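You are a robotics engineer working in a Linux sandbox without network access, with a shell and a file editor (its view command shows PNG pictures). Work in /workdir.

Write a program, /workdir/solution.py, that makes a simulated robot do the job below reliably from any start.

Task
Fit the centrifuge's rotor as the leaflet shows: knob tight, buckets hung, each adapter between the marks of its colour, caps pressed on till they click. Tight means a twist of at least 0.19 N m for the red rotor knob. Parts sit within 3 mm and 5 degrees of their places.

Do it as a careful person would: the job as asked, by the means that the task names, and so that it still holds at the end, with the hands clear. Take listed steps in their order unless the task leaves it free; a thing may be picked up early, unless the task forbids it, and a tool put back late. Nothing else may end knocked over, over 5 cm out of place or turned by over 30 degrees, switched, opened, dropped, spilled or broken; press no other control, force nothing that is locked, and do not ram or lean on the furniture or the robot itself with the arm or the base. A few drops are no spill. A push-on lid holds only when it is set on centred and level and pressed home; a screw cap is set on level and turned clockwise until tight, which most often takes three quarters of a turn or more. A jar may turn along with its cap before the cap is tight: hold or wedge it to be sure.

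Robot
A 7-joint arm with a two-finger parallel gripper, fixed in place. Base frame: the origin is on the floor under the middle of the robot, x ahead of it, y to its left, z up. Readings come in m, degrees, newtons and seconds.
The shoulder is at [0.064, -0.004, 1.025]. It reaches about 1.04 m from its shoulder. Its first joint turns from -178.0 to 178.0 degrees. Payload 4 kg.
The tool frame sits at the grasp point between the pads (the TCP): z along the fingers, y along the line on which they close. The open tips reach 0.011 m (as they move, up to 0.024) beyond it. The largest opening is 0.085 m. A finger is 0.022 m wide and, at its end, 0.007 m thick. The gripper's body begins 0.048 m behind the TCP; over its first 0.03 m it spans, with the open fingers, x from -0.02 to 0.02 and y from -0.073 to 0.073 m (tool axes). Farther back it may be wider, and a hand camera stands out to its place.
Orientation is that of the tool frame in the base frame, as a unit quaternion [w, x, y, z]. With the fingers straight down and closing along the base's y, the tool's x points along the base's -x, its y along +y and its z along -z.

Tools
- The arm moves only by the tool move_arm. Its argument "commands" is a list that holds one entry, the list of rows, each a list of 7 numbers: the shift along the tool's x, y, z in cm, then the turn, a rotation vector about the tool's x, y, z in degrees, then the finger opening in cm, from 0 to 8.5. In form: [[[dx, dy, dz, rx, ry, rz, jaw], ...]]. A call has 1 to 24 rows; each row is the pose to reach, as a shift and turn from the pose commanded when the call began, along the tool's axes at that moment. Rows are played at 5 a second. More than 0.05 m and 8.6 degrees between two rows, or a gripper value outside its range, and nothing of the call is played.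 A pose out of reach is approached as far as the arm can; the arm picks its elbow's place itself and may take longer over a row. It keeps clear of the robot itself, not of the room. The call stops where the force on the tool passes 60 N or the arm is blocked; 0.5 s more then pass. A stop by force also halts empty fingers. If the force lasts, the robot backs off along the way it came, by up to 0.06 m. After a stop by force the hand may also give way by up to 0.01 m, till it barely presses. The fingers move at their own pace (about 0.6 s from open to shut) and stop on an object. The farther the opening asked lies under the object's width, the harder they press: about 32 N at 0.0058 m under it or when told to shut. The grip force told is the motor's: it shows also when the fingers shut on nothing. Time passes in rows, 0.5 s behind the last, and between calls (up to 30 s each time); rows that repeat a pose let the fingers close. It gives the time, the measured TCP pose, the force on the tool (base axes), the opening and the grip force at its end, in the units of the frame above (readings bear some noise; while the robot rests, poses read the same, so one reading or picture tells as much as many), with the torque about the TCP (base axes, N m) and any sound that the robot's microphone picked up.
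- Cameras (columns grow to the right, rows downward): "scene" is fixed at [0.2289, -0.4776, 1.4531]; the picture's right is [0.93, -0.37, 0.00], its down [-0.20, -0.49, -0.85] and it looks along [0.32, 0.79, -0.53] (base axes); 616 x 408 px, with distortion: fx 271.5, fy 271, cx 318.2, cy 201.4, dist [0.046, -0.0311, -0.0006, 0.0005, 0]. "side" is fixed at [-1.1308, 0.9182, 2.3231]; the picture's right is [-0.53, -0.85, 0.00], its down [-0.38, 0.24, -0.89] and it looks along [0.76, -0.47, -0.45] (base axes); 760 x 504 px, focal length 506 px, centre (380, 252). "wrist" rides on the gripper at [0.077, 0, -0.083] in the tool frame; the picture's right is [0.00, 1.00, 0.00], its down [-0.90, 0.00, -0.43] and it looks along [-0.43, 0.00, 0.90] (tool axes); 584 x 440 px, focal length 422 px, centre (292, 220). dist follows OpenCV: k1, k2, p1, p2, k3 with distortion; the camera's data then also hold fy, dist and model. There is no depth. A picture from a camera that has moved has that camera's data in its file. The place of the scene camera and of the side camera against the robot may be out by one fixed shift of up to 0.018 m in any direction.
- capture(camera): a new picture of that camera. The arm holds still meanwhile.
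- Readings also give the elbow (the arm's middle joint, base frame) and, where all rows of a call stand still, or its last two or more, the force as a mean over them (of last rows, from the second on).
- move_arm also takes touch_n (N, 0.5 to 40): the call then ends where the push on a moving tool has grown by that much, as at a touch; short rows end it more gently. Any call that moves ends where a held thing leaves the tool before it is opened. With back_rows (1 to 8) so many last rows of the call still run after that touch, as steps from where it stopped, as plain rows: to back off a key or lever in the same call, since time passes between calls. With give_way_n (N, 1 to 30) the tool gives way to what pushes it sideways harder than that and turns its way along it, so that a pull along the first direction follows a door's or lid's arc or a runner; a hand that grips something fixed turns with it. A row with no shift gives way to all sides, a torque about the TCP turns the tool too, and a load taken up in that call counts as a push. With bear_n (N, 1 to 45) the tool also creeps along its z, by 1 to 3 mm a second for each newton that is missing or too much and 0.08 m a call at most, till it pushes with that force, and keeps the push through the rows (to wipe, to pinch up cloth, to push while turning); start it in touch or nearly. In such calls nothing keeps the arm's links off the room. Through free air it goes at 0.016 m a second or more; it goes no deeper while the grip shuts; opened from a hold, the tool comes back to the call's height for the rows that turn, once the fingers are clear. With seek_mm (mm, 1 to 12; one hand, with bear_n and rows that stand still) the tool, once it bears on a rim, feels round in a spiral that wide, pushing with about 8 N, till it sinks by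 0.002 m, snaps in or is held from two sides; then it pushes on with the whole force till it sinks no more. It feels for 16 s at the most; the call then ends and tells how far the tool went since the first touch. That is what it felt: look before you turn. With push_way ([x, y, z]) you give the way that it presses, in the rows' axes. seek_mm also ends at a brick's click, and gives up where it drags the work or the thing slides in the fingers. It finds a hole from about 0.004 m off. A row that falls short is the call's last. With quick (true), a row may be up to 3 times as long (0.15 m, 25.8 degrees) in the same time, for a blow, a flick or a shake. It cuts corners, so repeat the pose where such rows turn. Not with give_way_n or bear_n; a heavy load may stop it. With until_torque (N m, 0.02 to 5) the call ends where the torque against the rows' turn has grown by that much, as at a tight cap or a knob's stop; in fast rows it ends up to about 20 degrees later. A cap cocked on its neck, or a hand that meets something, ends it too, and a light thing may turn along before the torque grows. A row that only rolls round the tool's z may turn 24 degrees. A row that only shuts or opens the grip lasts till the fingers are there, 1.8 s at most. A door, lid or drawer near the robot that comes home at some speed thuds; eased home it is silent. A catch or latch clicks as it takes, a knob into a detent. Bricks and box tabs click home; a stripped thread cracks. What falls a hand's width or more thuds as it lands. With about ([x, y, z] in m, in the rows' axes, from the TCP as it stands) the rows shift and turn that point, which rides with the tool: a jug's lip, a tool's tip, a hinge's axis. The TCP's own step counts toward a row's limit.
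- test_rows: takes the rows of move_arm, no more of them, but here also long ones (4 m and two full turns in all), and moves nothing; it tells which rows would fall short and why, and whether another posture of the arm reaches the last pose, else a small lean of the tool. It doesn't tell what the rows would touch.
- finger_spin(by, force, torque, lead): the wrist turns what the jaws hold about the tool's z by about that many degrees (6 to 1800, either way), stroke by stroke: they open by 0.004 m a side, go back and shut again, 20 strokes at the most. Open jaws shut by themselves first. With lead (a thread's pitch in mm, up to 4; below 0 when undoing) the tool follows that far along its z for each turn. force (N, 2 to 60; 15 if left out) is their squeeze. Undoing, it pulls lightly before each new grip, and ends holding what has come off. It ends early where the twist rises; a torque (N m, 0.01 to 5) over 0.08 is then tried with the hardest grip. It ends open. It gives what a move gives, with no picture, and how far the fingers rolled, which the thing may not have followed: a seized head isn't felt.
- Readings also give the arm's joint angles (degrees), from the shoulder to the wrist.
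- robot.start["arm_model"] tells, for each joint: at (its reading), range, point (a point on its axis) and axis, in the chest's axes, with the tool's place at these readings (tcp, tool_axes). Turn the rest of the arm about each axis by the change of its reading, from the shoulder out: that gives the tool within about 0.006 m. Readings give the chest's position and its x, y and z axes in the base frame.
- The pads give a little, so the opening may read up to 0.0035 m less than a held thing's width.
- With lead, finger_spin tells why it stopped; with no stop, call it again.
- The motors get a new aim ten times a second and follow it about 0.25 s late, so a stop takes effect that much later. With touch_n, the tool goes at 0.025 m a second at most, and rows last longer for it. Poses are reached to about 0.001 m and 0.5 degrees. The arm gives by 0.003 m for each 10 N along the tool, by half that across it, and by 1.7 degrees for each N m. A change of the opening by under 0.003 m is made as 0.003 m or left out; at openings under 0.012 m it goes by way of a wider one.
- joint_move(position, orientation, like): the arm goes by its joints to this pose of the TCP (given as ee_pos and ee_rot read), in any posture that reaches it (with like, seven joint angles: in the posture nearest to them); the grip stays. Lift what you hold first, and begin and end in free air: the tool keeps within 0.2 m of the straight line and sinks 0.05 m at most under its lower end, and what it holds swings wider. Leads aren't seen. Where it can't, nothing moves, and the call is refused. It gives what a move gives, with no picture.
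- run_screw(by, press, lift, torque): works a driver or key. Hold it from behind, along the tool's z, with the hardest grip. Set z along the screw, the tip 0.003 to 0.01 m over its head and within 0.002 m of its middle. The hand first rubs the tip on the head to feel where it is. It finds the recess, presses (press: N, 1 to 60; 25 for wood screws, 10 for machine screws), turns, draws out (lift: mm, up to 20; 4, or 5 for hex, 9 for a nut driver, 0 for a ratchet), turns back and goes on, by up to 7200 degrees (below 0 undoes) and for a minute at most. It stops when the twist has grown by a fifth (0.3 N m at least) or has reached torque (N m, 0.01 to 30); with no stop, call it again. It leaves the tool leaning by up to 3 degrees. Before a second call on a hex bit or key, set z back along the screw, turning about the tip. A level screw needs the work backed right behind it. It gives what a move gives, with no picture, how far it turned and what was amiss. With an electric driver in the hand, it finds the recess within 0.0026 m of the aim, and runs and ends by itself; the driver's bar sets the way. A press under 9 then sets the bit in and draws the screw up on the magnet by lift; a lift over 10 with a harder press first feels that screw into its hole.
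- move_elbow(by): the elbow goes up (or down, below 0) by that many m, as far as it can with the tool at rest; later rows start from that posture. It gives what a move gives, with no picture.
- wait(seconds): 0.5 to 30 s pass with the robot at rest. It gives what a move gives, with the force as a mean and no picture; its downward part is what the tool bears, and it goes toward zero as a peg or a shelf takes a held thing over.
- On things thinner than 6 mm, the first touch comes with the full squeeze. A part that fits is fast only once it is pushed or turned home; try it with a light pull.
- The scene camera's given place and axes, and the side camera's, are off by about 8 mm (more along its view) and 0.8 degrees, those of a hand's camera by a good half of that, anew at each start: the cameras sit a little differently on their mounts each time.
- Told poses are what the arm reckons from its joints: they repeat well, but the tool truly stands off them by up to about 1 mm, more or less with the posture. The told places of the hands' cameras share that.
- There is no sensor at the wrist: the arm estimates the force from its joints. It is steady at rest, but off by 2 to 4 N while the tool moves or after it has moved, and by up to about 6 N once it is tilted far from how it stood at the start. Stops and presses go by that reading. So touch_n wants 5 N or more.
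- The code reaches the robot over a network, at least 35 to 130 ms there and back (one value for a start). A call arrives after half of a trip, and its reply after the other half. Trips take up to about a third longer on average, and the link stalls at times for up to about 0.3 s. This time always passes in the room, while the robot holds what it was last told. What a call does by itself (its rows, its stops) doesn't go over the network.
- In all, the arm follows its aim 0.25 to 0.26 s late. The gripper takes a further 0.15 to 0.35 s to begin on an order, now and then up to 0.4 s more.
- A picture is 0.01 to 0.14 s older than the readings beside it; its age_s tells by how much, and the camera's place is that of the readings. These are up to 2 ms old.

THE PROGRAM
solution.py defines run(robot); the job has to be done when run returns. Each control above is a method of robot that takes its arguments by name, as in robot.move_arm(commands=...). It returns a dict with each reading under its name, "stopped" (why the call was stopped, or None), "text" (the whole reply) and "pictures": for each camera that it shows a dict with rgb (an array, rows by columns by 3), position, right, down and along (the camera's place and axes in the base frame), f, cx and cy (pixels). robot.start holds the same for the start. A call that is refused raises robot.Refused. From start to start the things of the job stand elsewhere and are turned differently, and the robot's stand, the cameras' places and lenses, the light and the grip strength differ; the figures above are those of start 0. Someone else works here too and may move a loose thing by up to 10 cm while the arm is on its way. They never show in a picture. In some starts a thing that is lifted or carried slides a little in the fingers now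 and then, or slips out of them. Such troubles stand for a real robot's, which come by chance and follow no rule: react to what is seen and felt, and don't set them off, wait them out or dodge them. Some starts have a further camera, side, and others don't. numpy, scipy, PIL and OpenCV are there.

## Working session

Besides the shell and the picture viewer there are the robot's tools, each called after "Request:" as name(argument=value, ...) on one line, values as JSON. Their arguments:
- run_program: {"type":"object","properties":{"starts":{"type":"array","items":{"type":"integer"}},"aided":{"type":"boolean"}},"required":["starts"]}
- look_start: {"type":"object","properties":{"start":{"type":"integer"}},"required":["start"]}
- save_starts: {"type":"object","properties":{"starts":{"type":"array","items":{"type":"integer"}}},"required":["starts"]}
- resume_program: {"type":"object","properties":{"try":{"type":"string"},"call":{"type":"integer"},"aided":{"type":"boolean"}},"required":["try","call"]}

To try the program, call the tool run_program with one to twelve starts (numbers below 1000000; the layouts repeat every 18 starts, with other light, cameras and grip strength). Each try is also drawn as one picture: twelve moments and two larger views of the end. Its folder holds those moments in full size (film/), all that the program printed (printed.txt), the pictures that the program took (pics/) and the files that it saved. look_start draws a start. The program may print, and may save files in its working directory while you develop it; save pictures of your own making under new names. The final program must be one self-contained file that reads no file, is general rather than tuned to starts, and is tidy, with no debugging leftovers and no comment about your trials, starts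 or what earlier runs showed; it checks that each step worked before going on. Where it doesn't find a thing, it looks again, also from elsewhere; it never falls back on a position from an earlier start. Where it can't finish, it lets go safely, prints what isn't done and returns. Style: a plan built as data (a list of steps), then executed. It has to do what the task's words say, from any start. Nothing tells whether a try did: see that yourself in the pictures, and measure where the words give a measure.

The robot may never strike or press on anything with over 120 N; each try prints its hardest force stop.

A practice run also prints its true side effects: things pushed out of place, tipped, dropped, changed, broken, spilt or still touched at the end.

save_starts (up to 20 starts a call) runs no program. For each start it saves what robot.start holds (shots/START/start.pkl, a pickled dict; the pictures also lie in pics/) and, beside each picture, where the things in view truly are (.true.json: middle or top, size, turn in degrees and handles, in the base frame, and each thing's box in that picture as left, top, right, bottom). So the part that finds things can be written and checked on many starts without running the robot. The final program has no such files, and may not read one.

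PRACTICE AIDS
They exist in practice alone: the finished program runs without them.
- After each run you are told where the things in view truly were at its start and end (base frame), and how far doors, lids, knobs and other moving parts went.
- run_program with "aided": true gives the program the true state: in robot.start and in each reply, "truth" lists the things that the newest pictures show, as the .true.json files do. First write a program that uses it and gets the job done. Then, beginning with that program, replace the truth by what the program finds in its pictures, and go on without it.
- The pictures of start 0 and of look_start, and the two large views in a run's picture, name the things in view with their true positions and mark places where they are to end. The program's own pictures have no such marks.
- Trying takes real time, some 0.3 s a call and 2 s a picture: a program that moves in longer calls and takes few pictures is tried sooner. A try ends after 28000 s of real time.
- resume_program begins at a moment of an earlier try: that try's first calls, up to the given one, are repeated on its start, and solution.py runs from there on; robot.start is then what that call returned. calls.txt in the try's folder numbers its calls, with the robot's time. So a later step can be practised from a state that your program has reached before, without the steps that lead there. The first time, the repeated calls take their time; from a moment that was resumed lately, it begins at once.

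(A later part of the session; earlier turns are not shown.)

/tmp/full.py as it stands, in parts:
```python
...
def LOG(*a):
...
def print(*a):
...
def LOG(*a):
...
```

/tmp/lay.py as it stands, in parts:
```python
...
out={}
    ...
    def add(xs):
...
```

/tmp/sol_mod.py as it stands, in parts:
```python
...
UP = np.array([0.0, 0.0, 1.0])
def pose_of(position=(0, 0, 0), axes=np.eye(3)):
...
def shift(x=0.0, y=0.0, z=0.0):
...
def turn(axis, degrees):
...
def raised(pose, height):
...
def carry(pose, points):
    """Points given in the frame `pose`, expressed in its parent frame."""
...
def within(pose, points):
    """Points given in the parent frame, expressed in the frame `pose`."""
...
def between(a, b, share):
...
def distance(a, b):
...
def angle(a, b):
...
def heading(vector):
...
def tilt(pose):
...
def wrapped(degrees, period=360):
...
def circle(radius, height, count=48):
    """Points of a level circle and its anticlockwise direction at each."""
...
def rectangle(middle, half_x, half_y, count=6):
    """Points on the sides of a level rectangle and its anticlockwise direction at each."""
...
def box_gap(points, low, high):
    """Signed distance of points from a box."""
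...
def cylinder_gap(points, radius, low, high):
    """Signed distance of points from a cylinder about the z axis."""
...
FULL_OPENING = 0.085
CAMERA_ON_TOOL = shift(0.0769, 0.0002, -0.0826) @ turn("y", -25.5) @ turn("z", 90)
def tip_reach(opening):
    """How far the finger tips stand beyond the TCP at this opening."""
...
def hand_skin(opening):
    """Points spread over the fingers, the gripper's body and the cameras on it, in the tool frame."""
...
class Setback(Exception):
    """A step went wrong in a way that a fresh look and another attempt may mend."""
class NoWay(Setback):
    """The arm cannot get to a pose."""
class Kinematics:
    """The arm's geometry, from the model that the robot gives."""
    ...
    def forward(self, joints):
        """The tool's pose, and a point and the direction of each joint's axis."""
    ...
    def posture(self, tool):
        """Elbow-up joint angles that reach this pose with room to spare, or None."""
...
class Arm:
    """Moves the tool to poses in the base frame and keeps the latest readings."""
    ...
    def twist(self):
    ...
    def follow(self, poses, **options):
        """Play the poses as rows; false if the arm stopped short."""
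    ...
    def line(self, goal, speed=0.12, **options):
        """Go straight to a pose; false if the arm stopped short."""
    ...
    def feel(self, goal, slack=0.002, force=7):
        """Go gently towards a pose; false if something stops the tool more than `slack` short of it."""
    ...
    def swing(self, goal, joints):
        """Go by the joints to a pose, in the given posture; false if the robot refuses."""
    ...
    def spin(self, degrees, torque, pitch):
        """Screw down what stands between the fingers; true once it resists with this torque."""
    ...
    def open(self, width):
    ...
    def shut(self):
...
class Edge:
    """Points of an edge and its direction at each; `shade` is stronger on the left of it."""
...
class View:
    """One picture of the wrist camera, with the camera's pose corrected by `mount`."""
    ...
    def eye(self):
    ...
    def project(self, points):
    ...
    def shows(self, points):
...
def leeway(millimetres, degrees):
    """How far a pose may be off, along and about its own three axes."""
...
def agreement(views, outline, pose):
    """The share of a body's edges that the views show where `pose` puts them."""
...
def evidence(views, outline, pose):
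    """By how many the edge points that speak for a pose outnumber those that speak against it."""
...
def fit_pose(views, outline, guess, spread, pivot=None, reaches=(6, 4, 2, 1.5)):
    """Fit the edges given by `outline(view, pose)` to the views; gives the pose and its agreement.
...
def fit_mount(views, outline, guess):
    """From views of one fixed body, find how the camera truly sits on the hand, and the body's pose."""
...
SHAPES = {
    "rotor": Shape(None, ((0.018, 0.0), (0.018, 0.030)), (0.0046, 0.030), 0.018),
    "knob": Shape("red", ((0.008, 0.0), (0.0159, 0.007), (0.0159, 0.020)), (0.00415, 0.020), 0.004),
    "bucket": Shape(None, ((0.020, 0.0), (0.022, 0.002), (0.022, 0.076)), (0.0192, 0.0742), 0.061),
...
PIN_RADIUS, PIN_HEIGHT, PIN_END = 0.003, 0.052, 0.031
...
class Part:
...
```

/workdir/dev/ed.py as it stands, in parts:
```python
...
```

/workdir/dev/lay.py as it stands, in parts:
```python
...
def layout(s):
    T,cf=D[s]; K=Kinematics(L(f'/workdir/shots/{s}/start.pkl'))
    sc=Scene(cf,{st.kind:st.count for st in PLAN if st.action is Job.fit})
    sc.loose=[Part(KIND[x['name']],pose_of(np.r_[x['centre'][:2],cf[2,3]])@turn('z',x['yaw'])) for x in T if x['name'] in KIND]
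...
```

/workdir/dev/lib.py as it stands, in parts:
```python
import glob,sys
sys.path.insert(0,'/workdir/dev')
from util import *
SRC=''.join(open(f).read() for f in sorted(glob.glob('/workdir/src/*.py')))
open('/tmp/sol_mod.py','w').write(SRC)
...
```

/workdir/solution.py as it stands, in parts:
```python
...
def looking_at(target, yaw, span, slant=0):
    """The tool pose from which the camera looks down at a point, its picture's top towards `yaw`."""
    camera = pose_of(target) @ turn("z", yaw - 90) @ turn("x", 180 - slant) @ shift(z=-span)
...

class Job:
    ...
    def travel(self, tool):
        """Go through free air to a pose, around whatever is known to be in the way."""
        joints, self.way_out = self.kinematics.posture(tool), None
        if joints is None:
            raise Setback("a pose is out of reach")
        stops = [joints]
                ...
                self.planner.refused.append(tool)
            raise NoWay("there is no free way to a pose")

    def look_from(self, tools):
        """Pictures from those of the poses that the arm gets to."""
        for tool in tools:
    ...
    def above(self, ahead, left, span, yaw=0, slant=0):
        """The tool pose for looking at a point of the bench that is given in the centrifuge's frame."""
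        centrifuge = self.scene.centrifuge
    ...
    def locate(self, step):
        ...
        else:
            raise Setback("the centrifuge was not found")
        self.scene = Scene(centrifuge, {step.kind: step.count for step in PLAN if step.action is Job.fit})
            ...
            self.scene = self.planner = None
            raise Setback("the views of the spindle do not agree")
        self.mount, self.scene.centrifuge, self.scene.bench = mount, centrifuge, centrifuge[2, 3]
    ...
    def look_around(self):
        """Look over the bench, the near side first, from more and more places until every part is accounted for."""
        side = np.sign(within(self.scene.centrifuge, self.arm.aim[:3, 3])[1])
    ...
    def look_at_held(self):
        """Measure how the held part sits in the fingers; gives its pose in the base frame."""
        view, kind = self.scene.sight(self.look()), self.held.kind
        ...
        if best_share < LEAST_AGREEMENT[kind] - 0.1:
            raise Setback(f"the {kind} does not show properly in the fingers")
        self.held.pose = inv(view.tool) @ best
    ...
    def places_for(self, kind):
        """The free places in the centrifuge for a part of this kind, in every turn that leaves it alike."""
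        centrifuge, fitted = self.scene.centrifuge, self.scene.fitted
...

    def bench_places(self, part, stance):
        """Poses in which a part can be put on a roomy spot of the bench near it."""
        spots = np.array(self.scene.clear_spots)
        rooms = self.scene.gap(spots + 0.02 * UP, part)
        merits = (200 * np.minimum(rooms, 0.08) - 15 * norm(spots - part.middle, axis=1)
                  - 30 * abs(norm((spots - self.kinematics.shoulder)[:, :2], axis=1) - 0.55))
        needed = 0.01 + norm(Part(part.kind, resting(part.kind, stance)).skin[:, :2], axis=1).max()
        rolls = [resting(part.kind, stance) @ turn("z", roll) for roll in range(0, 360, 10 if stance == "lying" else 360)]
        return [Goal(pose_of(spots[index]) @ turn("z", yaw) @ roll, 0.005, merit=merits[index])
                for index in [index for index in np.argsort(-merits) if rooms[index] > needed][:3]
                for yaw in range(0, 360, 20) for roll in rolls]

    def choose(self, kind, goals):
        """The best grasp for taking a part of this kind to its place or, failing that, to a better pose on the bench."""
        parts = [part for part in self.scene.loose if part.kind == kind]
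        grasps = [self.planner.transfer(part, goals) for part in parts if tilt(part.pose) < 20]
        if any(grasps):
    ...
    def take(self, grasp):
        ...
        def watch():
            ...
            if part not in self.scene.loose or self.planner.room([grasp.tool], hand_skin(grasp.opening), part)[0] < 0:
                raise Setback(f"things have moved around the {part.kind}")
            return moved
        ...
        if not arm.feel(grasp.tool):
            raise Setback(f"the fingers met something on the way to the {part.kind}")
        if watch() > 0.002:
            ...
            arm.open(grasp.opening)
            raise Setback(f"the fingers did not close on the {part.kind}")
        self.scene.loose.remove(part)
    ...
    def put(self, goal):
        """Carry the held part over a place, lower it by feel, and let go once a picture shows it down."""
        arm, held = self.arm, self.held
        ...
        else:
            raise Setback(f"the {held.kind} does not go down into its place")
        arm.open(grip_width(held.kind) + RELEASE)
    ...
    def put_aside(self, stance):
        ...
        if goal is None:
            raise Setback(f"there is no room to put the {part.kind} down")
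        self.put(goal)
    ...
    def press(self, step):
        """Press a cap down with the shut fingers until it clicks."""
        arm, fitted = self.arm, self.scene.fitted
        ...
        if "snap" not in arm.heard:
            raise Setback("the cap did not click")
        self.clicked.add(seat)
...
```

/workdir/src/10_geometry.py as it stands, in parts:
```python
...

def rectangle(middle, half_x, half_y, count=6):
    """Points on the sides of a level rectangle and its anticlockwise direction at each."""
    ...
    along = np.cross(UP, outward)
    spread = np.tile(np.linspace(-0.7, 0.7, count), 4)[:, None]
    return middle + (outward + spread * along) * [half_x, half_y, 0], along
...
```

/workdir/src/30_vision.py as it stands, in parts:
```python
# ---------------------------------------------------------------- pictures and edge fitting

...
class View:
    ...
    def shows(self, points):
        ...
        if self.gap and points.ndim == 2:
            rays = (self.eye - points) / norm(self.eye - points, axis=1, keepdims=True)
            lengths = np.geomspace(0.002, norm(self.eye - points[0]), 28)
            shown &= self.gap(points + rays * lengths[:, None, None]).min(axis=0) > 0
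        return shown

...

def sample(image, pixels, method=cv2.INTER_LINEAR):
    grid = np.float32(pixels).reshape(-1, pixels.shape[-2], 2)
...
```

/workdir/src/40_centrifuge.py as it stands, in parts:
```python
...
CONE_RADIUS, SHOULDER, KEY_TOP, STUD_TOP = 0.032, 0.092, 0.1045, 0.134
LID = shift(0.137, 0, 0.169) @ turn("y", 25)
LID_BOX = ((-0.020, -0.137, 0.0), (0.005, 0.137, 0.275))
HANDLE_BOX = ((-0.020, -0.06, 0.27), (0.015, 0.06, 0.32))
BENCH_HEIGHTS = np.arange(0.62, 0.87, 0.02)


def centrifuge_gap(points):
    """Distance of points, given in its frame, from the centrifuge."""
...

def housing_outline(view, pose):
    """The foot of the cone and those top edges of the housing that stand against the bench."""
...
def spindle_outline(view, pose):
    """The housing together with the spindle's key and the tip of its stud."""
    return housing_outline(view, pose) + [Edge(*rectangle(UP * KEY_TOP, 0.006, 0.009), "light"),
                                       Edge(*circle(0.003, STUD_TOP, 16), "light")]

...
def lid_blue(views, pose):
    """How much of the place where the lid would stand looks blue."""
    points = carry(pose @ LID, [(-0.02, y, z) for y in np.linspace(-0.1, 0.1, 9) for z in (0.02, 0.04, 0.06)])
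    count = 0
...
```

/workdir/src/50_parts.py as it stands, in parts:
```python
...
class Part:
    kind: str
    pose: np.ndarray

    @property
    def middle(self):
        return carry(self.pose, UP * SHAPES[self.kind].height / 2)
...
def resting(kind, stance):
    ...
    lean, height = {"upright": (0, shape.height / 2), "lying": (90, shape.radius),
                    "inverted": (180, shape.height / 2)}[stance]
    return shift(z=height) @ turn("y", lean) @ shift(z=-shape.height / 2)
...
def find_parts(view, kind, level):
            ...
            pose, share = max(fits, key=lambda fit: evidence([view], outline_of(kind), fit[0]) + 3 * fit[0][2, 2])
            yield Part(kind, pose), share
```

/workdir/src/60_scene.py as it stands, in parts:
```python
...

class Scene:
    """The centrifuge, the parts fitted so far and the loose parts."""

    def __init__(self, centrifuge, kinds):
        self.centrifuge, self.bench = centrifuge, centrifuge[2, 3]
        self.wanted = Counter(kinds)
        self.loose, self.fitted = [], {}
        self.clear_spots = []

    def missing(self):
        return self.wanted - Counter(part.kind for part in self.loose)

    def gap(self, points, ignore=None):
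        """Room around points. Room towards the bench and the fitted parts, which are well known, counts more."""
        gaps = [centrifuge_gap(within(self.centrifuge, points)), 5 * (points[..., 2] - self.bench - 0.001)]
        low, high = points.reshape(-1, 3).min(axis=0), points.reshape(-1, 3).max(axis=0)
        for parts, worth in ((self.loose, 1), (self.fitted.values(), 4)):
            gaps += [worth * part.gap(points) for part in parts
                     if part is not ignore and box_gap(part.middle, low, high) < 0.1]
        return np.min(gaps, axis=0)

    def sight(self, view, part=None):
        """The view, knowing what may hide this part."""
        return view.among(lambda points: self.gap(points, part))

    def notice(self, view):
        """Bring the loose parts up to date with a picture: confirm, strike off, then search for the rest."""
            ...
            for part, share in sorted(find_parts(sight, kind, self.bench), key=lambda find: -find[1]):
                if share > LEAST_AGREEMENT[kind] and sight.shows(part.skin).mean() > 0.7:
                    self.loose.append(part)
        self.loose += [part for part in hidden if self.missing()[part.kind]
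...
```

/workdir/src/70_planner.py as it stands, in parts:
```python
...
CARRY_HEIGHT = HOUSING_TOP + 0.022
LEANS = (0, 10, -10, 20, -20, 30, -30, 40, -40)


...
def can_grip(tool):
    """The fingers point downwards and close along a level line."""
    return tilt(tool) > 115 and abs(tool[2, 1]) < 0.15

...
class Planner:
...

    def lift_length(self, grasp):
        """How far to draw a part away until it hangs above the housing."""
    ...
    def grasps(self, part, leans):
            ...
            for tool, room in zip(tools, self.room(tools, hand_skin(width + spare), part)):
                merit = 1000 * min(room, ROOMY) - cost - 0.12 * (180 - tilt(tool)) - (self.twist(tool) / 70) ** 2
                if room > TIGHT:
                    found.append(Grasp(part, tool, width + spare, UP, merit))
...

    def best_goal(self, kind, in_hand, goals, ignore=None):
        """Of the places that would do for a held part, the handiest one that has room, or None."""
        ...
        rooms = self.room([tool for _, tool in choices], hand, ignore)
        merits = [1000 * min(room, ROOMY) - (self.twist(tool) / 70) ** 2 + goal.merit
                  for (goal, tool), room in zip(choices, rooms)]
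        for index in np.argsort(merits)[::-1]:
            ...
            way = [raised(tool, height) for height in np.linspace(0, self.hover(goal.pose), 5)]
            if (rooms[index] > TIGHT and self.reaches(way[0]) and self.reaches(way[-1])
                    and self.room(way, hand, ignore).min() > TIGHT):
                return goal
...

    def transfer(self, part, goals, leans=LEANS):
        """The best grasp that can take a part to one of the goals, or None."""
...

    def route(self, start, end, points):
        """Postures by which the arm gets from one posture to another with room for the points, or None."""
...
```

```bash
cd /workdir && cp -r src dev/src_v1 && cat > /tmp/e.py <<'E'
import sys; sys.path.insert(0,'/workdir/dev')
from ed import *
rep('''LID = shift(0.137, 0, 0.169) @ turn("y", 25)
''','''LID_OPEN, LID_LOW = 115, 15
''')
rep('''HANDLE_BOX = ((-0.020, -0.06, 0.27), (0.015, 0.06, 0.32))
''','''HANDLE_BAR, HANDLE_HALVES = np.array([-0.010, 0.0, 0.300]), np.array([0.008, 0.05, 0.010])
LEAFLET_LENGTH, LEAFLET_HALF, LEAFLET_SLOPE, EASEL_DEPTH = 0.297, 0.21, 60, 0.195
''')
span('def centrifuge_gap(points):','def housing_outline','''def lid_pose(degrees):
    """The frame of the lid when it is open this far, with z from the hinge to the handle."""
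    return shift(0.137, 0, 0.169) @ turn("y", degrees - 90)


def centrifuge_gap(points, lid):
    """Distance of points, given in its frame, from the centrifuge, its two anchors and its lid."""
    mirrored = np.stack([points[..., 0], abs(points[..., 1]), points[..., 2]], axis=-1)
    block = box_gap(points, (-HOUSING_HALF, -HOUSING_HALF, -1), (HOUSING_HALF, HOUSING_HALF, HOUSING_TOP))
    on_lid = within(lid_pose(lid), points)
    return np.min([np.maximum(block, -cylinder_gap(points, BOWL_RADIUS, BOWL_FLOOR, 1)),
                   cylinder_gap(points, CONE_RADIUS, 0, 0.05), cylinder_gap(points, 0.02, 0, SHOULDER),
                   box_gap(mirrored, (0.084, 0, -1), (0.118, 0.167, 0.03)),
                   box_gap(on_lid, *LID_BOX), box_gap(on_lid - HANDLE_BAR, -HANDLE_HALVES, HANDLE_HALVES)], axis=0)


def leaflet_gap(points):
    """Distance of points, given in its frame, from the leaflet on its easel."""
    return np.maximum(box_gap(points, (0, -LEAFLET_HALF, -1), (EASEL_DEPTH, LEAFLET_HALF, 0.9 * LEAFLET_LENGTH)),
                      within(turn("y", -LEAFLET_SLOPE), points)[..., 2]) - 0.003


''')
rep('carry(pose @ LID, [','carry(pose @ lid_pose(LID_OPEN), [')
rep('''[Edge(*rectangle(UP * KEY_TOP, 0.006, 0.009), "light"),
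                                       Edge(''','''[Edge(*rectangle(UP * KEY_TOP, 0.006, 0.009), "light"),
                                          Edge(''')
open('/workdir/src/40_centrifuge.py','a').write('''
def leaflet_border(margin):
    """Points round the leaflet and the way along them; its frame lies in the middle of its lower edge."""
    face = shift(z=0.003) @ turn("y", -LEAFLET_SLOPE) @ shift(LEAFLET_LENGTH / 2)
    points, along = rectangle(np.zeros(3), LEAFLET_LENGTH / 2 + margin, LEAFLET_HALF + margin, 14, 0.95)
    return carry(face, points), along @ face[:3, :3].T


def find_leaflet(view, centrifuge):
    """The pose of the white sheet that stands behind the parts, or None."""
    paper, rings = view.rgb.min(axis=2), np.array([leaflet_border(margin)[0] for margin in (-0.008, 0.006)])
    places = carry(centrifuge, list(product(np.arange(0.1, 0.45, 0.006), np.arange(0.15, 0.6, 0.008), [0])))
    best, best_score = None, 2.5
    for yaw in range(-40, 41, 2):
        axes = (centrifuge @ turn("z", yaw))[:3, :3]
        points = (rings @ axes.T)[:, None] + places[:, None]
        inside, outside = sample(paper, view.project(points))
        scores = np.sum(np.clip(inside / (outside + 5) - 1, -0.3, 0.3) * view.shows(points).all(axis=0), axis=1)
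        if scores.max() > best_score:
            best, best_score = pose_of(places[scores.argmax()], axes), scores.max()
    LOG("   leaflet", best_score)
    if best is None:
        return None
    return fit_pose([view], lambda *_: [Edge(*leaflet_border(0), "light")], best, leeway((8, 8, 0), (0, 0, 2)))[0]

''')
rep('def rectangle(middle, half_x, half_y, count=6):','def rectangle(middle, half_x, half_y, count=6, share=0.7):')
rep('np.linspace(-0.7, 0.7, count)','np.linspace(-share, share, count)')
span('''            rays = (self.eye - points)''','''        return shown''','''            shown &= in_sight(points, self.eye, self.gap)
''')
rep('''def sample(image, pixels''','''def in_sight(points, eye, gap):
    """Which points have nothing between them and the eye."""
    rays = (eye - points) / norm(eye - points, axis=1, keepdims=True)
    lengths = np.geomspace(0.032, norm(eye - points[0]) + 0.03, 48) - 0.03
    return gap(points + rays * lengths[:, None, None]).min(axis=0) > 0


def sample(image, pixels''')
rep('''    kind: str
    pose: np.ndarray

''','''    kind: str
    pose: np.ndarray
    sure: bool = True       # false until a part that has turned up somewhere new was looked at closely

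''')
span('class Scene:','    def sight','''class Scene:
    """The centrifuge, the leaflet, the parts fitted so far and the loose parts."""

    def __init__(self, centrifuge, kinds):
        self.centrifuge, self.bench = centrifuge, centrifuge[2, 3]
        self.lid, self.leaflet = LID_OPEN, None
        self.wanted = Counter(kinds)
        self.loose, self.fitted = [], {}
        self.clear_spots = []       # places of the bench where parts can be put down
        self.phantoms = []          # places where something only looked like a part

    def missing(self):
        return self.wanted - Counter(part.kind for part in self.loose)

    def gap(self, points, ignore=None):
        """Room around points. Room towards the bench and the fitted parts, which are well known, counts more."""
        gaps = [centrifuge_gap(within(self.centrifuge, points), self.lid), 5 * (points[..., 2] - self.bench - 0.001)]
        if self.leaflet is not None:
            gaps.append(leaflet_gap(within(self.leaflet, points)))
        low, high = points.reshape(-1, 3).min(axis=0), points.reshape(-1, 3).max(axis=0)
        for parts, worth in ((self.loose, 1), (self.fitted.values(), 4)):
            gaps += [worth * part.gap(points) for part in parts
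                     if part is not ignore and box_gap(part.middle, low, high) < 0.1]
        return np.min(gaps, axis=0)

''')
rep('''                if share > LEAST_AGREEMENT[kind] and sight.shows(part.skin).mean() > 0.7:
                    self.loose.append(part)''','''                if (share > LEAST_AGREEMENT[kind] and sight.shows(part.skin).mean() > 0.7
                        and all(norm(part.middle - phantom) > 0.025 for phantom in self.phantoms)):
                    self.loose.append(part)''')
rep('yield Part(kind, pose), share','yield Part(kind, pose, sure=False), share')
rep('''    def route(self, start''','''    def inward(self, grasp):
        """Tool poses that take a gripped part in from the bench's edge at a low height before it is lifted."""
        ahead = self.scene.centrifuge[:3, 0]
        short = min(0.14, -within(self.scene.centrifuge, grasp.part.middle)[0])
        points = np.vstack([hand_skin(grip_width(grasp.part.kind)), within(grasp.tool, grasp.part.skin)])
        for length, height, swerve in product(np.arange(short, 0.035, -0.03), (0.012, 0.04), (0, 20, -20, 40, -40)):
            slide = shift(*length * turn("z", swerve)[:3, :3] @ ahead)
            low = grasp.backed(height / grasp.away[2])
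            corners = [low, slide @ low, slide @ grasp.backed(self.lift_length(grasp))]
            way = [between(a, b, share) for a, b in zip(corners, corners[1:]) for share in np.linspace(0, 1, 10)]
            if self.room(way, points, grasp.part).min() > 0.005 and all(map(self.reaches, corners)):
                return corners
        return [raised(grasp.tool, 0.006), grasp.backed(self.lift_length(grasp))]

    def drag(self, part):
        """How the shut fingers can come down on a low part, and the shift that draws it into the open; or None."""
        top = np.r_[part.middle[:2], part.skin[:, 2].max()]
        pulls = circle(0.05, 0, 24)[0]
        free = [self.room([pose_of(share * pull + 0.003 * UP) for share in (0.2, 0.6, 1)], part.skin, part).min() > 0
                for pull in pulls]
        openness = np.min([self.scene.gap(top + pulls + UP * height, part) for height in (0, 0.1, 0.2)], axis=0)
        openness -= 0.25 * abs(norm((top + pulls - self.kinematics.shoulder)[:, :2], axis=1) - HANDY_REACH)
        tools = []
        for yaw, roll, lean in product(range(0, 360, 15), (0, 15, -15, 30, -30), LEANS):
            axes = (turn("z", yaw) @ turn("x", roll) @ turn("y", lean + 180))[:3, :3]
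            corner = np.r_[-np.sign(axes[2, :2].round(3)) * (0.011, 0.007), tip_reach(0)]
            tools.append(pose_of(top - axes @ corner, axes))
        hand = hand_skin(0.0)[hand_skin(0.0)[:, 2] < tip_reach(0) - 0.001]
        rooms = self.room(tools, hand, part)
        touches = [Grasp(part, tool, 0.0, -tool[:3, 2], self.merit(tool, room))
                   for tool, room in zip(tools, rooms) if room > TIGHT]
        for touch in sorted(touches, key=lambda touch: -touch.merit):
            way = [touch.backed(length) for length in np.linspace(0, self.lift_length(touch), 6)]
            if not (self.reaches(way[0]) and self.reaches(way[-1])):
                continue
            for pull in [pulls[index] for index in np.argsort(-openness) if free[index]][:4]:
                drawn = [shift(*share * pull) @ tool for tool in way for share in (0, 0.5, 1)]
                if self.room(drawn, hand, part).min() > TIGHT and self.reaches(drawn[2]) and self.reaches(drawn[-1]):
                    return touch, pull
        return None

    def route(self, start''')
rep('''                merit = 1000 * min(room, ROOMY) - cost - 0.12 * (180 - tilt(tool)) - (self.twist(tool) / 70) ** 2
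''','''                merit = self.merit(tool, room) - cost
''')
rep('''        merits = [1000 * min(room, ROOMY) - (self.twist(tool) / 70) ** 2 + goal.merit
                  for (goal, tool), room in zip(choices, rooms)]''','''        merits = [self.merit(tool, room) + goal.merit for (goal, tool), room in zip(choices, rooms)]''')
rep('''    def lift_length(self''','''    def merit(self, tool, room):
        return 1000 * min(room, ROOMY) - 0.12 * (180 - tilt(tool)) - (self.twist(tool) / 70) ** 2

    def lift_length(self''')
rep('''LEANS = (0, 10, -10, 20, -20, 30, -30, 40, -40)
''','''HANDY_REACH = 0.56
LEANS = range(-40, 41, 10)
ALL_LEANS = range(-180, 180, 5)
''')
rep('''    def transfer(self, part, goals, leans=LEANS):''','''    def bench_places(self, part, stance):
        """Poses in which a part can be put on a roomy spot of the bench near it."""
        spots, rest = np.array(self.scene.clear_spots), resting(part.kind, stance)
        rooms = np.min([self.scene.gap(spots + height * UP, part) for height in (0.02, 0.2)], axis=0)
        merits = (200 * np.minimum(rooms, 0.1) - 12 * norm(spots - part.middle, axis=1)
                  - 50 * abs(within(self.scene.centrifuge, spots)[:, 0]))
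        needed = 0.01 + norm(Part(part.kind, rest).skin[:, :2], axis=1).max()
        return [Goal(pose_of(spots[index]) @ turn("z", yaw) @ rest @ turn("z", roll), 0.005, merit=merits[index])
                for index in [index for index in np.argsort(-merits) if rooms[index] > needed][:3]
                for yaw in range(0, 360, 20) for roll in range(0, 360, 10 if stance == "lying" else 360)]

    def regrip(self, part):
        """The best grasp for standing a part on a roomy spot, or on its side if it is upside down; or None."""
        return self.transfer(part, self.bench_places(part, "lying" if tilt(part.pose) > 135 else "upright"), ALL_LEANS)

    def transfer(self, part, goals, leans=LEANS):''')
rep('return tilt(tool) > 115 and abs(tool[2, 1]) < 0.15','return tool[2, 2] < -0.45 and abs(tool[2, 1]) < 0.1')
E
python /tmp/e.py
cat > src/80_job.py <<'E'

# ---------------------------------------------------------------- the work

# Where the camera hovers to see the bench, in the centrifuge's frame.
LOOKOUTS = ((0, 0.3), (0, -0.3), (0.12, 0.28), (0.1, -0.26), (-0.15, 0.25), (-0.15, -0.25),
            (-0.04, 0.45), (-0.06, -0.42))
LEAST_TORQUE, SPIN_TORQUE, FIRM_TORQUE, THREAD_PITCH = 0.19, 0.3, 0.55, 1.25
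HARDEST_PRESS = 54
PRESS_SLANT = 0.12          # under load the arm gives outwards by this share of what it gives upwards
TOLERANCE = 0.003


def looking_at(target, yaw, span, slant=0):
    """The tool pose from which the camera looks down at a point, its picture's top towards `yaw`."""
    camera = pose_of(target) @ turn("z", yaw - 90) @ turn("x", 180 - slant) @ shift(z=-span)
    return camera @ inv(CAMERA_ON_TOOL)


class Job:
    def __init__(self, robot, kinds):
        self.robot, self.arm, self.kinematics = robot, Arm(robot), Kinematics(robot.start)
        self.kinds, self.mount = kinds, np.eye(4)
        self.scene = self.planner = None
        self.held = None            # the part in the fingers, with its pose in the tool frame
        self.way_out = None         # where the tool can go back to in a straight line
        self.clicked = set()
        self.in_doubt = False       # whether the bench has to be looked over again

    # ---- moving and looking

    def look(self):
        picture = self.robot.capture(camera="wrist")["pictures"]["wrist"]
        return View(picture, self.arm.opening, self.mount)

    def travel(self, tool):
        """Go through free air to a pose, around whatever is known to be in the way."""
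        joints, self.way_out = self.kinematics.posture(tool), None
        if joints is None:
            raise NoWay("a pose is out of reach")
        stops = [joints]
        if self.planner:
            points = hand_skin(round(self.arm.opening, 3))
            if self.arm.holding:
                points = np.vstack([points, self.held.skin])
            stops = self.planner.route(self.arm.joints, joints, points)
        if not (stops and all(self.arm.swing(self.kinematics.forward(stop)[0], stop) for stop in stops[:-1])
                and self.arm.swing(tool, joints)):
            if self.planner:
                self.planner.refused.append(tool)
            raise NoWay("there is no free way to a pose")
        self.way_out = tool

    def look_from(self, tools):
        """Pictures from those of the poses that the arm gets to."""
        for tool in tools:
            if self.planner.reaches(tool) and self.planner.room([tool], hand_skin(FULL_OPENING))[0] > ROOMY:
                with suppress(NoWay):
                    self.travel(tool)
                    self.arm.open(FULL_OPENING)
                    yield self.look()

    def above(self, ahead, left, span, yaw=0, slant=0):
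        """The tool pose for looking at a point of the bench that is given in the centrifuge's frame."""
        centrifuge = self.scene.centrifuge
        return looking_at(carry(centrifuge, (ahead, left, 0)), heading(centrifuge[:3, 0]) + yaw, span, slant)

    def locate(self):
        """Find the centrifuge and, from several views of it, how the camera truly sits on the hand."""
        self.arm.open(FULL_OPENING)
        for bearing in (30, 0, 60, -30, -60):
            with suppress(NoWay):
                self.travel(looking_at(self.kinematics.shoulder + 0.5 * turn("z", bearing)[:3, 0], bearing, 1.32))
            first = self.look()
            centrifuge = find_centrifuge([first])
            if centrifuge is not None:
                break
        else:
            raise Setback("the centrifuge was not found")
        self.scene = Scene(centrifuge, self.kinds)
        self.planner = Planner(self.kinematics, self.scene)
        views = list(self.look_from([
            self.above(*LOOKOUTS[1], 0.5), self.above(-0.01, 0, 0.42, -80), self.above(0, 0.06, 0.33, -90, 25),
            self.above(-0.01, 0, 0.42), self.above(0, -0.06, 0.33, 90, 25), self.above(-0.01, 0, 0.42, 80),
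            self.above(*LOOKOUTS[0], 0.5)]))
        mount, centrifuge = fit_mount([first] + views, spindle_outline, centrifuge)
        if len(views) < 5 or agreement(views[1:-1], spindle_outline, centrifuge) < 0.55:
            self.scene = self.planner = None
            raise Setback("the views of the spindle do not agree")
        self.mount, self.scene.centrifuge, self.scene.bench = mount, centrifuge, centrifuge[2, 3]
        return True

    def survey(self):
        """Find the leaflet, which the arm has to keep off, and the parts."""
        scene = self.scene
        tools = [self.above(0.2, 0.35, span, 0, slant) for span in (0.58, 0.52) for slant in (-20, -28, -36)]
        for view in islice(self.look_from(tools), 1):
            scene.leaflet = find_leaflet(view, scene.centrifuge)
        self.look_around(closely=False)
        for part in scene.loose:
            part.sure = tilt(part.pose) < 20
        places = [part.pose[:3, 3] for part in scene.loose if part.sure]
        scene.clear_spots = [(a + b) / 2 for a, b in combinations_with_replacement(places, 2)]
        self.in_doubt = len(places) < len(scene.loose)
        return bool(places)

    def look_around(self, closely=True):
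        """Look over the bench, the near side first, from more and more places until every part is accounted for."""
        scene = self.scene
        side = np.sign(within(scene.centrifuge, self.arm.aim[:3, 3])[1])
        spots = sorted(LOOKOUTS, key=lambda spot: LOOKOUTS.index(spot) - 3 * (spot[1] * side > 0))
        for view in self.look_from(self.above(*spot, 0.5) for spot in spots):
            scene.notice(view)
            for part in [part for part in scene.loose if closely and not part.sure]:
                self.examine(part)
            if not scene.missing():
                return
        scene.phantoms.clear()

    def examine(self, part):
        """Settle from two sides whether a part is truly there, and how it lies."""
        scene, kind, bearing = self.scene, part.kind, heading(part.middle - self.kinematics.shoulder)
        along = heading(part.pose[:3, 2] + 0.01 * part.pose[:3, 0])
        spot = pose_of(np.r_[part.middle[:2], part.skin[:, 2].min()]) @ turn("z", along)
        poses = [spot @ turn("z", yaw) @ resting(kind, stance)
                 for yaw, stance in ((0, "upright"), (0, "inverted"), (0, "lying"), (180, "lying"))]
        end_on = bearing + wrapped(along - bearing, 180)
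        yaws = [end_on, end_on + 180, end_on + 40, end_on - 40, bearing, bearing + 70, bearing - 70]
        tools = [looking_at(part.middle, yaw, span, slant)
                 for span in (0.3, 0.42) for slant in (38, 20, -20, 0, -35) for yaw in yaws]
        tools = (tool for tool in tools
                 if in_sight(part.skin, (tool @ CAMERA_ON_TOOL)[:3, 3], lambda at: scene.gap(at, part)).mean() > 0.7)
        views = [scene.sight(view, part) for view in islice(self.look_from(tools), 2)]
        part.sure = True
        if views:
            fits = [settle(views, kind, settle(views, kind, pose)[0]) for pose in poses]
            LOG("   examine", kind, [(round(f[1], 2), round(evidence(views, outline_of(kind), f[0]))) for f in fits])
            part.pose, share = max(fits, key=lambda fit: evidence(views, outline_of(kind), fit[0]))
            if share < LEAST_AGREEMENT[kind] - 0.2:
                scene.loose.remove(part)
                scene.phantoms.append(part.middle)

    def look_at_held(self):
        """Measure how the held part sits in the fingers; gives its pose in the base frame."""
        view, kind = self.scene.sight(self.look()), self.held.kind
        pads = view.tool @ shift(z=tip_reach(self.arm.opening) - PAD_DEPTH)
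        expected = inv(pads) @ view.tool @ self.held.pose
        spread = leeway((4, 1, 4), (1, 4, 4 * (kind == "rotor")))
        best, best_share = None, 0
        for lean, slide in product((0, -10, 10, -22, 22, -35, 35, -50, 50), (0, 0.006, -0.004, 0.012)):
            guess = pads @ shift(z=slide) @ turn("y", lean) @ expected
            pose, share = fit_pose([view], outline_of(kind), guess, spread, pads, (12, 8, 5, 3, 2, 1.5))
            if share > best_share + 0.02:
                best, best_share = pose, share
            if best_share > 0.8 - 0.004 * abs(lean):
                break
        LOG("   share", round(best_share, 2))
        if best_share < LEAST_AGREEMENT[kind] - 0.1:
            raise Setback(f"the {kind} does not show properly in the fingers")
        self.held.pose = inv(view.tool) @ best
        return best

    def inspect(self):
        """Measure the fitted parts from two places; gives those in view that are not where they belong."""
        fitted, amiss = self.scene.fitted, {}
        tools = [self.above(0, 0, span) @ shift(y=side) for span in (0.34, 0.38, 0.42) for side in (0.045, -0.045)]
        views = list(islice(self.look_from(tools), 2))
        if not views:
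            raise NoWay("the camera cannot get over the rotor")
        for (kind, seat), part in fitted.items():
            if kind != "cap" and ("cap", seat) in fitted:
                continue
            sights, outline = [self.scene.sight(view, part) for view in views], outline_of(kind)
            spread = leeway(8, (0, 0, 3 * (kind == "rotor")))
            guesses = [raised(part.pose, rise) for rise in (0, 0.008, -0.008)]
            pose, share = max((fit_pose(sights, outline, guess, spread) for guess in guesses),
                              key=lambda fit: fit[1] - 15 * distance(fit[0], part.pose))
            rise = pose[2, 3] - part.pose[2, 3]
            LOG("   inspect", (kind, seat), round(share, 2), vec(inv(self.scene.centrifuge) @ pose))
            if share > 0.35 and abs(rise) < TOLERANCE and distance(pose, part.pose) < 2 * TOLERANCE:
                part.pose = raised(pose, -rise)
            else:
                amiss[kind, seat] = Part(kind, pose, sure=share > LEAST_AGREEMENT[kind])
        return amiss

    # ---- taking and putting

    def come_down(self, grasp):
        """Bring the fingers down to a part, watching that it and its neighbours stay where they were."""
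        arm, part = self.arm, grasp.part
        offset = grasp.tool[:3, 3] - part.middle

        def watch():
            self.scene.notice(self.look())
            grasp.tool = pose_of(part.middle + offset, grasp.tool[:3, :3])
            if part not in self.scene.loose or self.planner.room([grasp.tool], hand_skin(grasp.opening), part)[0] < 0:
                raise Setback(f"things have moved around the {part.kind}")

        self.travel(grasp.backed(self.planner.lift_length(grasp)))
        arm.open(grasp.opening)
        watch()
        arm.line(grasp.backed(0.04))
        watch()
        if not arm.feel(grasp.tool):
            raise Setback(f"the fingers met something on the way to the {part.kind}")
        watch()
        if distance(arm.aim, grasp.tool) > 0.002:
            arm.feel(grasp.tool)

    def take(self, grasp):
        """Grip a part and lift it."""
        arm, part = self.arm, grasp.part
        self.come_down(grasp)
        arm.shut()
        if abs(arm.opening + 0.001 - grip_width(part.kind)) > 0.004:
            arm.open(grasp.opening)
            raise Setback(f"the fingers did not close on the {part.kind}")
        self.scene.loose.remove(part)
        self.held, arm.holding = Part(part.kind, inv(grasp.tool) @ part.pose), True
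        for corner in self.planner.inward(grasp):
            self.way_out = corner @ inv(grasp.tool) @ grasp.backed(self.planner.lift_length(grasp) - (corner - grasp.tool)[2, 3] / grasp.away[2])
            if not arm.line(corner):
                raise Setback(f"the {part.kind} does not come away freely")
        self.look_at_held()

    def put(self, goal):
        """Carry the held part over a place, lower it by feel, and let go once a picture shows it down."""
        arm, held = self.arm, self.held
        self.travel(raised(goal.pose, self.planner.hover(goal.pose)) @ inv(held.pose))
        entry, arm.heard = raised(goal.pose, goal.way_in + 0.005), ""
        self.look_at_held()
        for _ in range(5):
            if not self.planner.best_goal(held.kind, held.pose, [goal], least=0):
                raise Setback(f"the {held.kind} has shifted in the fingers")
            arm.line(entry @ inv(held.pose), 0.08)
            if norm((self.look_at_held() - entry)[:2, 3]) > 0.001:
                arm.line(entry @ inv(held.pose))
            arm.feel(raised(goal.pose, -0.006) @ inv(held.pose), 0.009 + goal.slack)
            if -TOLERANCE < self.look_at_held()[2, 3] - goal.pose[2, 3] < goal.slack + TOLERANCE or "snap" in arm.heard:
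                break
            arm.line(raised(arm.aim, 0.004))
        else:
            raise Setback(f"the {held.kind} does not go down into its place")
        self.let_go()

    def let_go(self):
        self.arm.open(grip_width(self.held.kind) + RELEASE)
        self.arm.line(raised(self.arm.aim, 0.045))
        self.way_out = None

    def put_aside(self):
        """Put the held part on a roomy spot of the bench, upright if the grip allows it."""
        part = Part(self.held.kind, self.arm.aim @ self.held.pose)
        for stance in ("upright", "lying", "inverted"):
            goal = self.planner.best_goal(part.kind, self.held.pose, self.planner.bench_places(part, stance))
            if goal:
                self.put(goal)
                self.scene.loose.append(Part(part.kind, goal.pose))
                return
        raise Setback(f"there is no room to put the {part.kind} down")

    def lay_down(self):
        """Lower the held part onto the bench by feel alone."""
        part = Part(self.held.kind, self.arm.aim @ self.held.pose)
        spot = self.planner.bench_places(part, "upright")[0].pose[:3, 3]
        tool = pose_of(spot) @ turn("z", heading(spot - self.kinematics.shoulder)) @ turn("x", 180)
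        self.travel(raised(tool, 0.16))
        self.arm.feel(raised(tool, tip_reach(0)))
        self.let_go()

    def drag(self, touch, pull):
        """Draw a part along the bench under the shut fingers."""
        arm = self.arm
        self.come_down(touch)
        arm.feel(raised(touch.tool, -0.006))
        pressing = raised(arm.aim, -0.002)
        arm.line(pressing, 0.02)
        self.way_out, self.in_doubt = shift(*pull) @ self.way_out, True
        arm.line(shift(*pull) @ pressing, 0.03)
        arm.line(raised(arm.aim, 0.01), 0.03)
        touch.part.pose = shift(*pull) @ touch.part.pose

    def swing_lid(self, degrees):
        """Take the lid by its handle and ease it to this angle."""
        arm, scene = self.arm, self.scene

        def on_handle(lid):
            bar = pose_of(carry(scene.centrifuge @ lid_pose(lid), HANDLE_BAR), scene.centrifuge[:3, :3])
            return bar @ turn("y", np.interp(lid, (LID_LOW, LID_OPEN), (160, 120))) @ turn("z", 90) @ shift(z=-0.01)

        self.travel(on_handle(scene.lid) @ shift(z=-0.06))
        arm.open(0.025)
        if not arm.feel(on_handle(scene.lid)):
            raise Setback("the fingers did not get round the lid's handle")
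        arm.shut()
        for lid in np.linspace(scene.lid, degrees, 6)[1:]:
            if arm.opening < 0.006 or not arm.follow([on_handle(a) for a in np.linspace(scene.lid, lid + 1, 12)]):
                break
            scene.lid = lid
        arm.open(0.025)
        self.way_out = arm.aim @ shift(z=-0.06)
        arm.line(self.way_out)
        if scene.lid != degrees:
            raise Setback("the lid did not follow the hand")

    def free_up(self, parts):
        """Bring one of these parts, none of which can go straight to its place, into a handier pose."""
        scene, planner = self.scene, self.planner
        for part in parts:
            if grasp := planner.regrip(part):
                self.take(grasp)
                return self.put_aside()
        for part in parts:
            if np.ptp(part.skin[:, 2]) < 0.06 and (drag := planner.drag(part)):
                return self.drag(*drag)
        for part in parts:
            scene.lid = LID_LOW
            grasp = planner.regrip(part)
            scene.lid = LID_OPEN
            if grasp:
                self.swing_lid(LID_LOW)
                self.take(grasp)
                return self.put_aside()
        for part, other in product(parts, scene.loose):
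            if other not in parts and other.gap(part.middle) < 0.08 and (grasp := planner.regrip(other)):
                self.take(grasp)
                return self.put_aside()
        raise Setback("the part cannot be got at" if parts else "the part was not found")

    # ---- the steps

    def places_for(self, kind):
        """The free places in the centrifuge for a part of this kind, in every turn that leaves it alike."""
        centrifuge, fitted = self.scene.centrifuge, self.scene.fitted
        if kind == "rotor":
            goals = [Goal(centrifuge @ shift(z=SHOULDER) @ turn("z", 90), STUD_TOP - SHOULDER)]
        elif kind == "knob":
            goals = [Goal(centrifuge @ shift(z=STUD_TOP - 0.004), 0.004)]
        else:
            goals = []
            for seat, colour in enumerate(SEAT_COLOURS):
                notches = fitted["rotor", None].pose @ turn("z", 90 * seat) @ shift(NOTCH_RADIUS)
                near_lid = 100 * within(centrifuge, notches[:3, 3])[0]
                if (kind, seat) in fitted:
                    continue
                if kind == "bucket":
                    foot = NOTCH_FLOOR + PIN_RADIUS - PIN_HEIGHT
                    goals.append(Goal(raised(notches, foot), ARM_TOP - foot, 0.001, near_lid, seat))
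                    continue
                mouth = pose_of(carry(fitted["bucket", seat].pose, UP * SHAPES["bucket"].height))
                if kind == "cap":
                    goals.append(Goal(raised(mouth, -0.005), 0.019, 0.0, near_lid, seat))
                elif SHAPES[kind].colour == colour:
                    goals.append(Goal(raised(mouth, -0.072), 0.072, 0.002, near_lid, seat))
        yaws = range(0, 360, 180 if kind in ("rotor", "bucket") else 20)
        return [replace(goal, pose=goal.pose @ turn("z", yaw)) for goal in goals for yaw in yaws]

    def fit(self, kind):
        """Put one part of this kind in its place; false if one first had to be made handier."""
        scene, goals = self.scene, self.places_for(kind)
        parts = [part for part in scene.loose if part.kind == kind]
        grasps = [self.planner.transfer(part, goals) for part in parts if tilt(part.pose) < 20]
        if not any(grasps):
            self.free_up(parts)
            return False
        self.take(max(filter(None, grasps), key=lambda grasp: grasp.merit + 40 * min(0, within(scene.centrifuge, grasp.part.middle)[0])))
        goal = self.planner.best_goal(kind, self.held.pose, goals)
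        if goal is None:
            raise Setback(f"the {kind} has shifted in the fingers")
        self.put(goal)
        key, snapped = (kind, goal.seat), "snap" in self.arm.heard
        scene.fitted[key] = Part(kind, goal.pose)
        if stray := self.inspect().get(key):
            del scene.fitted[key]
            scene.loose += [stray] * stray.sure
            raise Setback(f"the {kind} does not sit in its place")
        scene.wanted[kind] -= 1
        if kind == "cap" and snapped:
            self.clicked.add(goal.seat)
        return True

    def tighten(self):
        """Screw the knob down, then wring it with the hardest grip and feel how hard it resists."""
        arm, knob, centrifuge = self.arm, self.scene.fitted["knob", None], self.scene.centrifuge
        tool = raised(centrifuge, knob.pose[2, 3] - self.scene.bench) @ grip_on("knob", 180, 0)
        self.travel(raised(tool, 0.04))
        arm.open(grip_width("knob") + 0.016)
        arm.feel(tool)
        for _ in range(9):
            if arm.spin(360, SPIN_TORQUE, THREAD_PITCH):
                break
        idle, twists = arm.twist, []
        arm.shut()
        while len(twists) < 3 or (len(twists) < 16 and twists[-1] - idle < FIRM_TORQUE):
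            arm.follow([arm.aim @ turn("z", 2)] * 3)
            twists.append(arm.twist)
        arm.open(grip_width("knob") + 0.016)
        torque = np.mean(sorted(twists)[-3:]) - (idle + arm.twist) / 2
        LOG("   twist", idle, twists, arm.twist, torque)
        arm.line(raised(arm.aim, 0.05))
        knob.pose = centrifuge @ shift(z=SHOULDER + SHAPES["rotor"].height)
        if self.inspect() or torque < LEAST_TORQUE + 0.08:
            raise Setback("the knob is not tight")
        print(f"The knob resists with about {torque:.2f} N m.")
        return True

    def press(self, seat):
        """Press a cap down with the shut fingers until it clicks."""
        if seat in self.clicked:
            return True
        arm, fitted = self.arm, self.scene.fitted
        top = carry(fitted["cap", seat].pose, UP * SHAPES["cap"].height)
        notches = fitted["rotor", None].pose @ turn("z", 90 * seat) @ shift(NOTCH_RADIUS)
        spot = raised(notches, top[2] - notches[2, 3] + tip_reach(0))
        tools = [spot @ turn("z", yaw) @ turn("x", 180) for yaw in range(0, 360, 15)]
        rooms = self.planner.room([raised(tool, 0.004) for tool in tools], hand_skin(0.0))
        tool = max(zip(tools, rooms), key=lambda choice: self.planner.merit(*choice))[0]
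        arm.shut()
        self.travel(raised(tool, 0.02))
        arm.heard, idle = "", arm.force
        arm.line(tool, 0.03)
        outward = turn("z", heading(top - self.kinematics.shoulder))[:3, 0]
        for depth in np.arange(0.005, 0.045, 0.002):
            steady = arm.line(shift(*(-UP - PRESS_SLANT * outward) * depth) @ tool, 0.01)
            if "snap" in arm.heard or not steady or (arm.force - idle)[2] > HARDEST_PRESS:
                break
        LOG("   press", seat, round(depth, 3), (arm.force - idle).round(1), vec(inv(tool) @ arm.pose))
        arm.line(tool, 0.03)
        arm.line(self.way_out)
        if "snap" not in arm.heard:
            self.inspect()
            raise Setback("the cap did not click")
        return True

    def check(self):
        """See that everything still sits in its place."""
        if amiss := self.inspect():
            raise Setback("out of place: " + ", ".join(kind for kind, _ in amiss))
        return True

    def regroup(self):
        """Get the hand clear and empty, the lid open and, if in doubt, a fresh view of the bench."""
        if self.way_out is not None and distance(self.arm.aim, self.way_out) > 0.001:
            self.arm.line(self.way_out)
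        if self.arm.holding:
            with suppress(Setback):
                self.put_aside()
        if self.arm.holding:
            self.lay_down()
        if self.scene and self.scene.lid != LID_OPEN:
            self.swing_lid(LID_OPEN)
        if self.scene and self.in_doubt and +self.scene.wanted:
            self.look_around()
        self.in_doubt = False

E
cat > src/90_plan.py <<'E'

# ---------------------------------------------------------------- the plan

@dataclass(frozen=True)
class Step:
    title: str
    action: callable        # a method of Job; it gives true once the step is seen to be done
    arguments: tuple = ()


PLAN = [
    Step("find the centrifuge", Job.locate),
    Step("find the parts", Job.survey),
    Step("set the rotor on the spindle", Job.fit, ("rotor",)),
    Step("set the knob on the stud", Job.fit, ("knob",)),
    Step("tighten the knob", Job.tighten),
    *[Step(f"hang bucket {number}", Job.fit, ("bucket",)) for number in (1, 2, 3, 4)],
    *[Step(f"put {colour} adapter {number} between the {colour} marks", Job.fit, (f"{colour} adapter",))
      for colour in ("blue", "yellow") for number in (1, 2)],
    *[Step(f"set cap {number} on", Job.fit, ("cap",)) for number in (1, 2, 3, 4)],
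    *[Step(f"press cap {seat + 1} till it clicks", Job.press, (seat,)) for seat in range(4)],
    Step("check that every part sits in its place", Job.check),
]
ATTEMPTS = 12


def carry_out(job, step):
    for _ in range(ATTEMPTS):
        try:
            job.regroup()
            LOG("STEP", step.title)
            if step.action(job, *step.arguments):
                return True
        except (Setback, job.robot.Refused) as trouble:
            print(f"{step.title}: {trouble}")
            job.in_doubt = True
    return False


def run(robot):
    job = Job(robot, [step.arguments[0] for step in PLAN if step.action is Job.fit])
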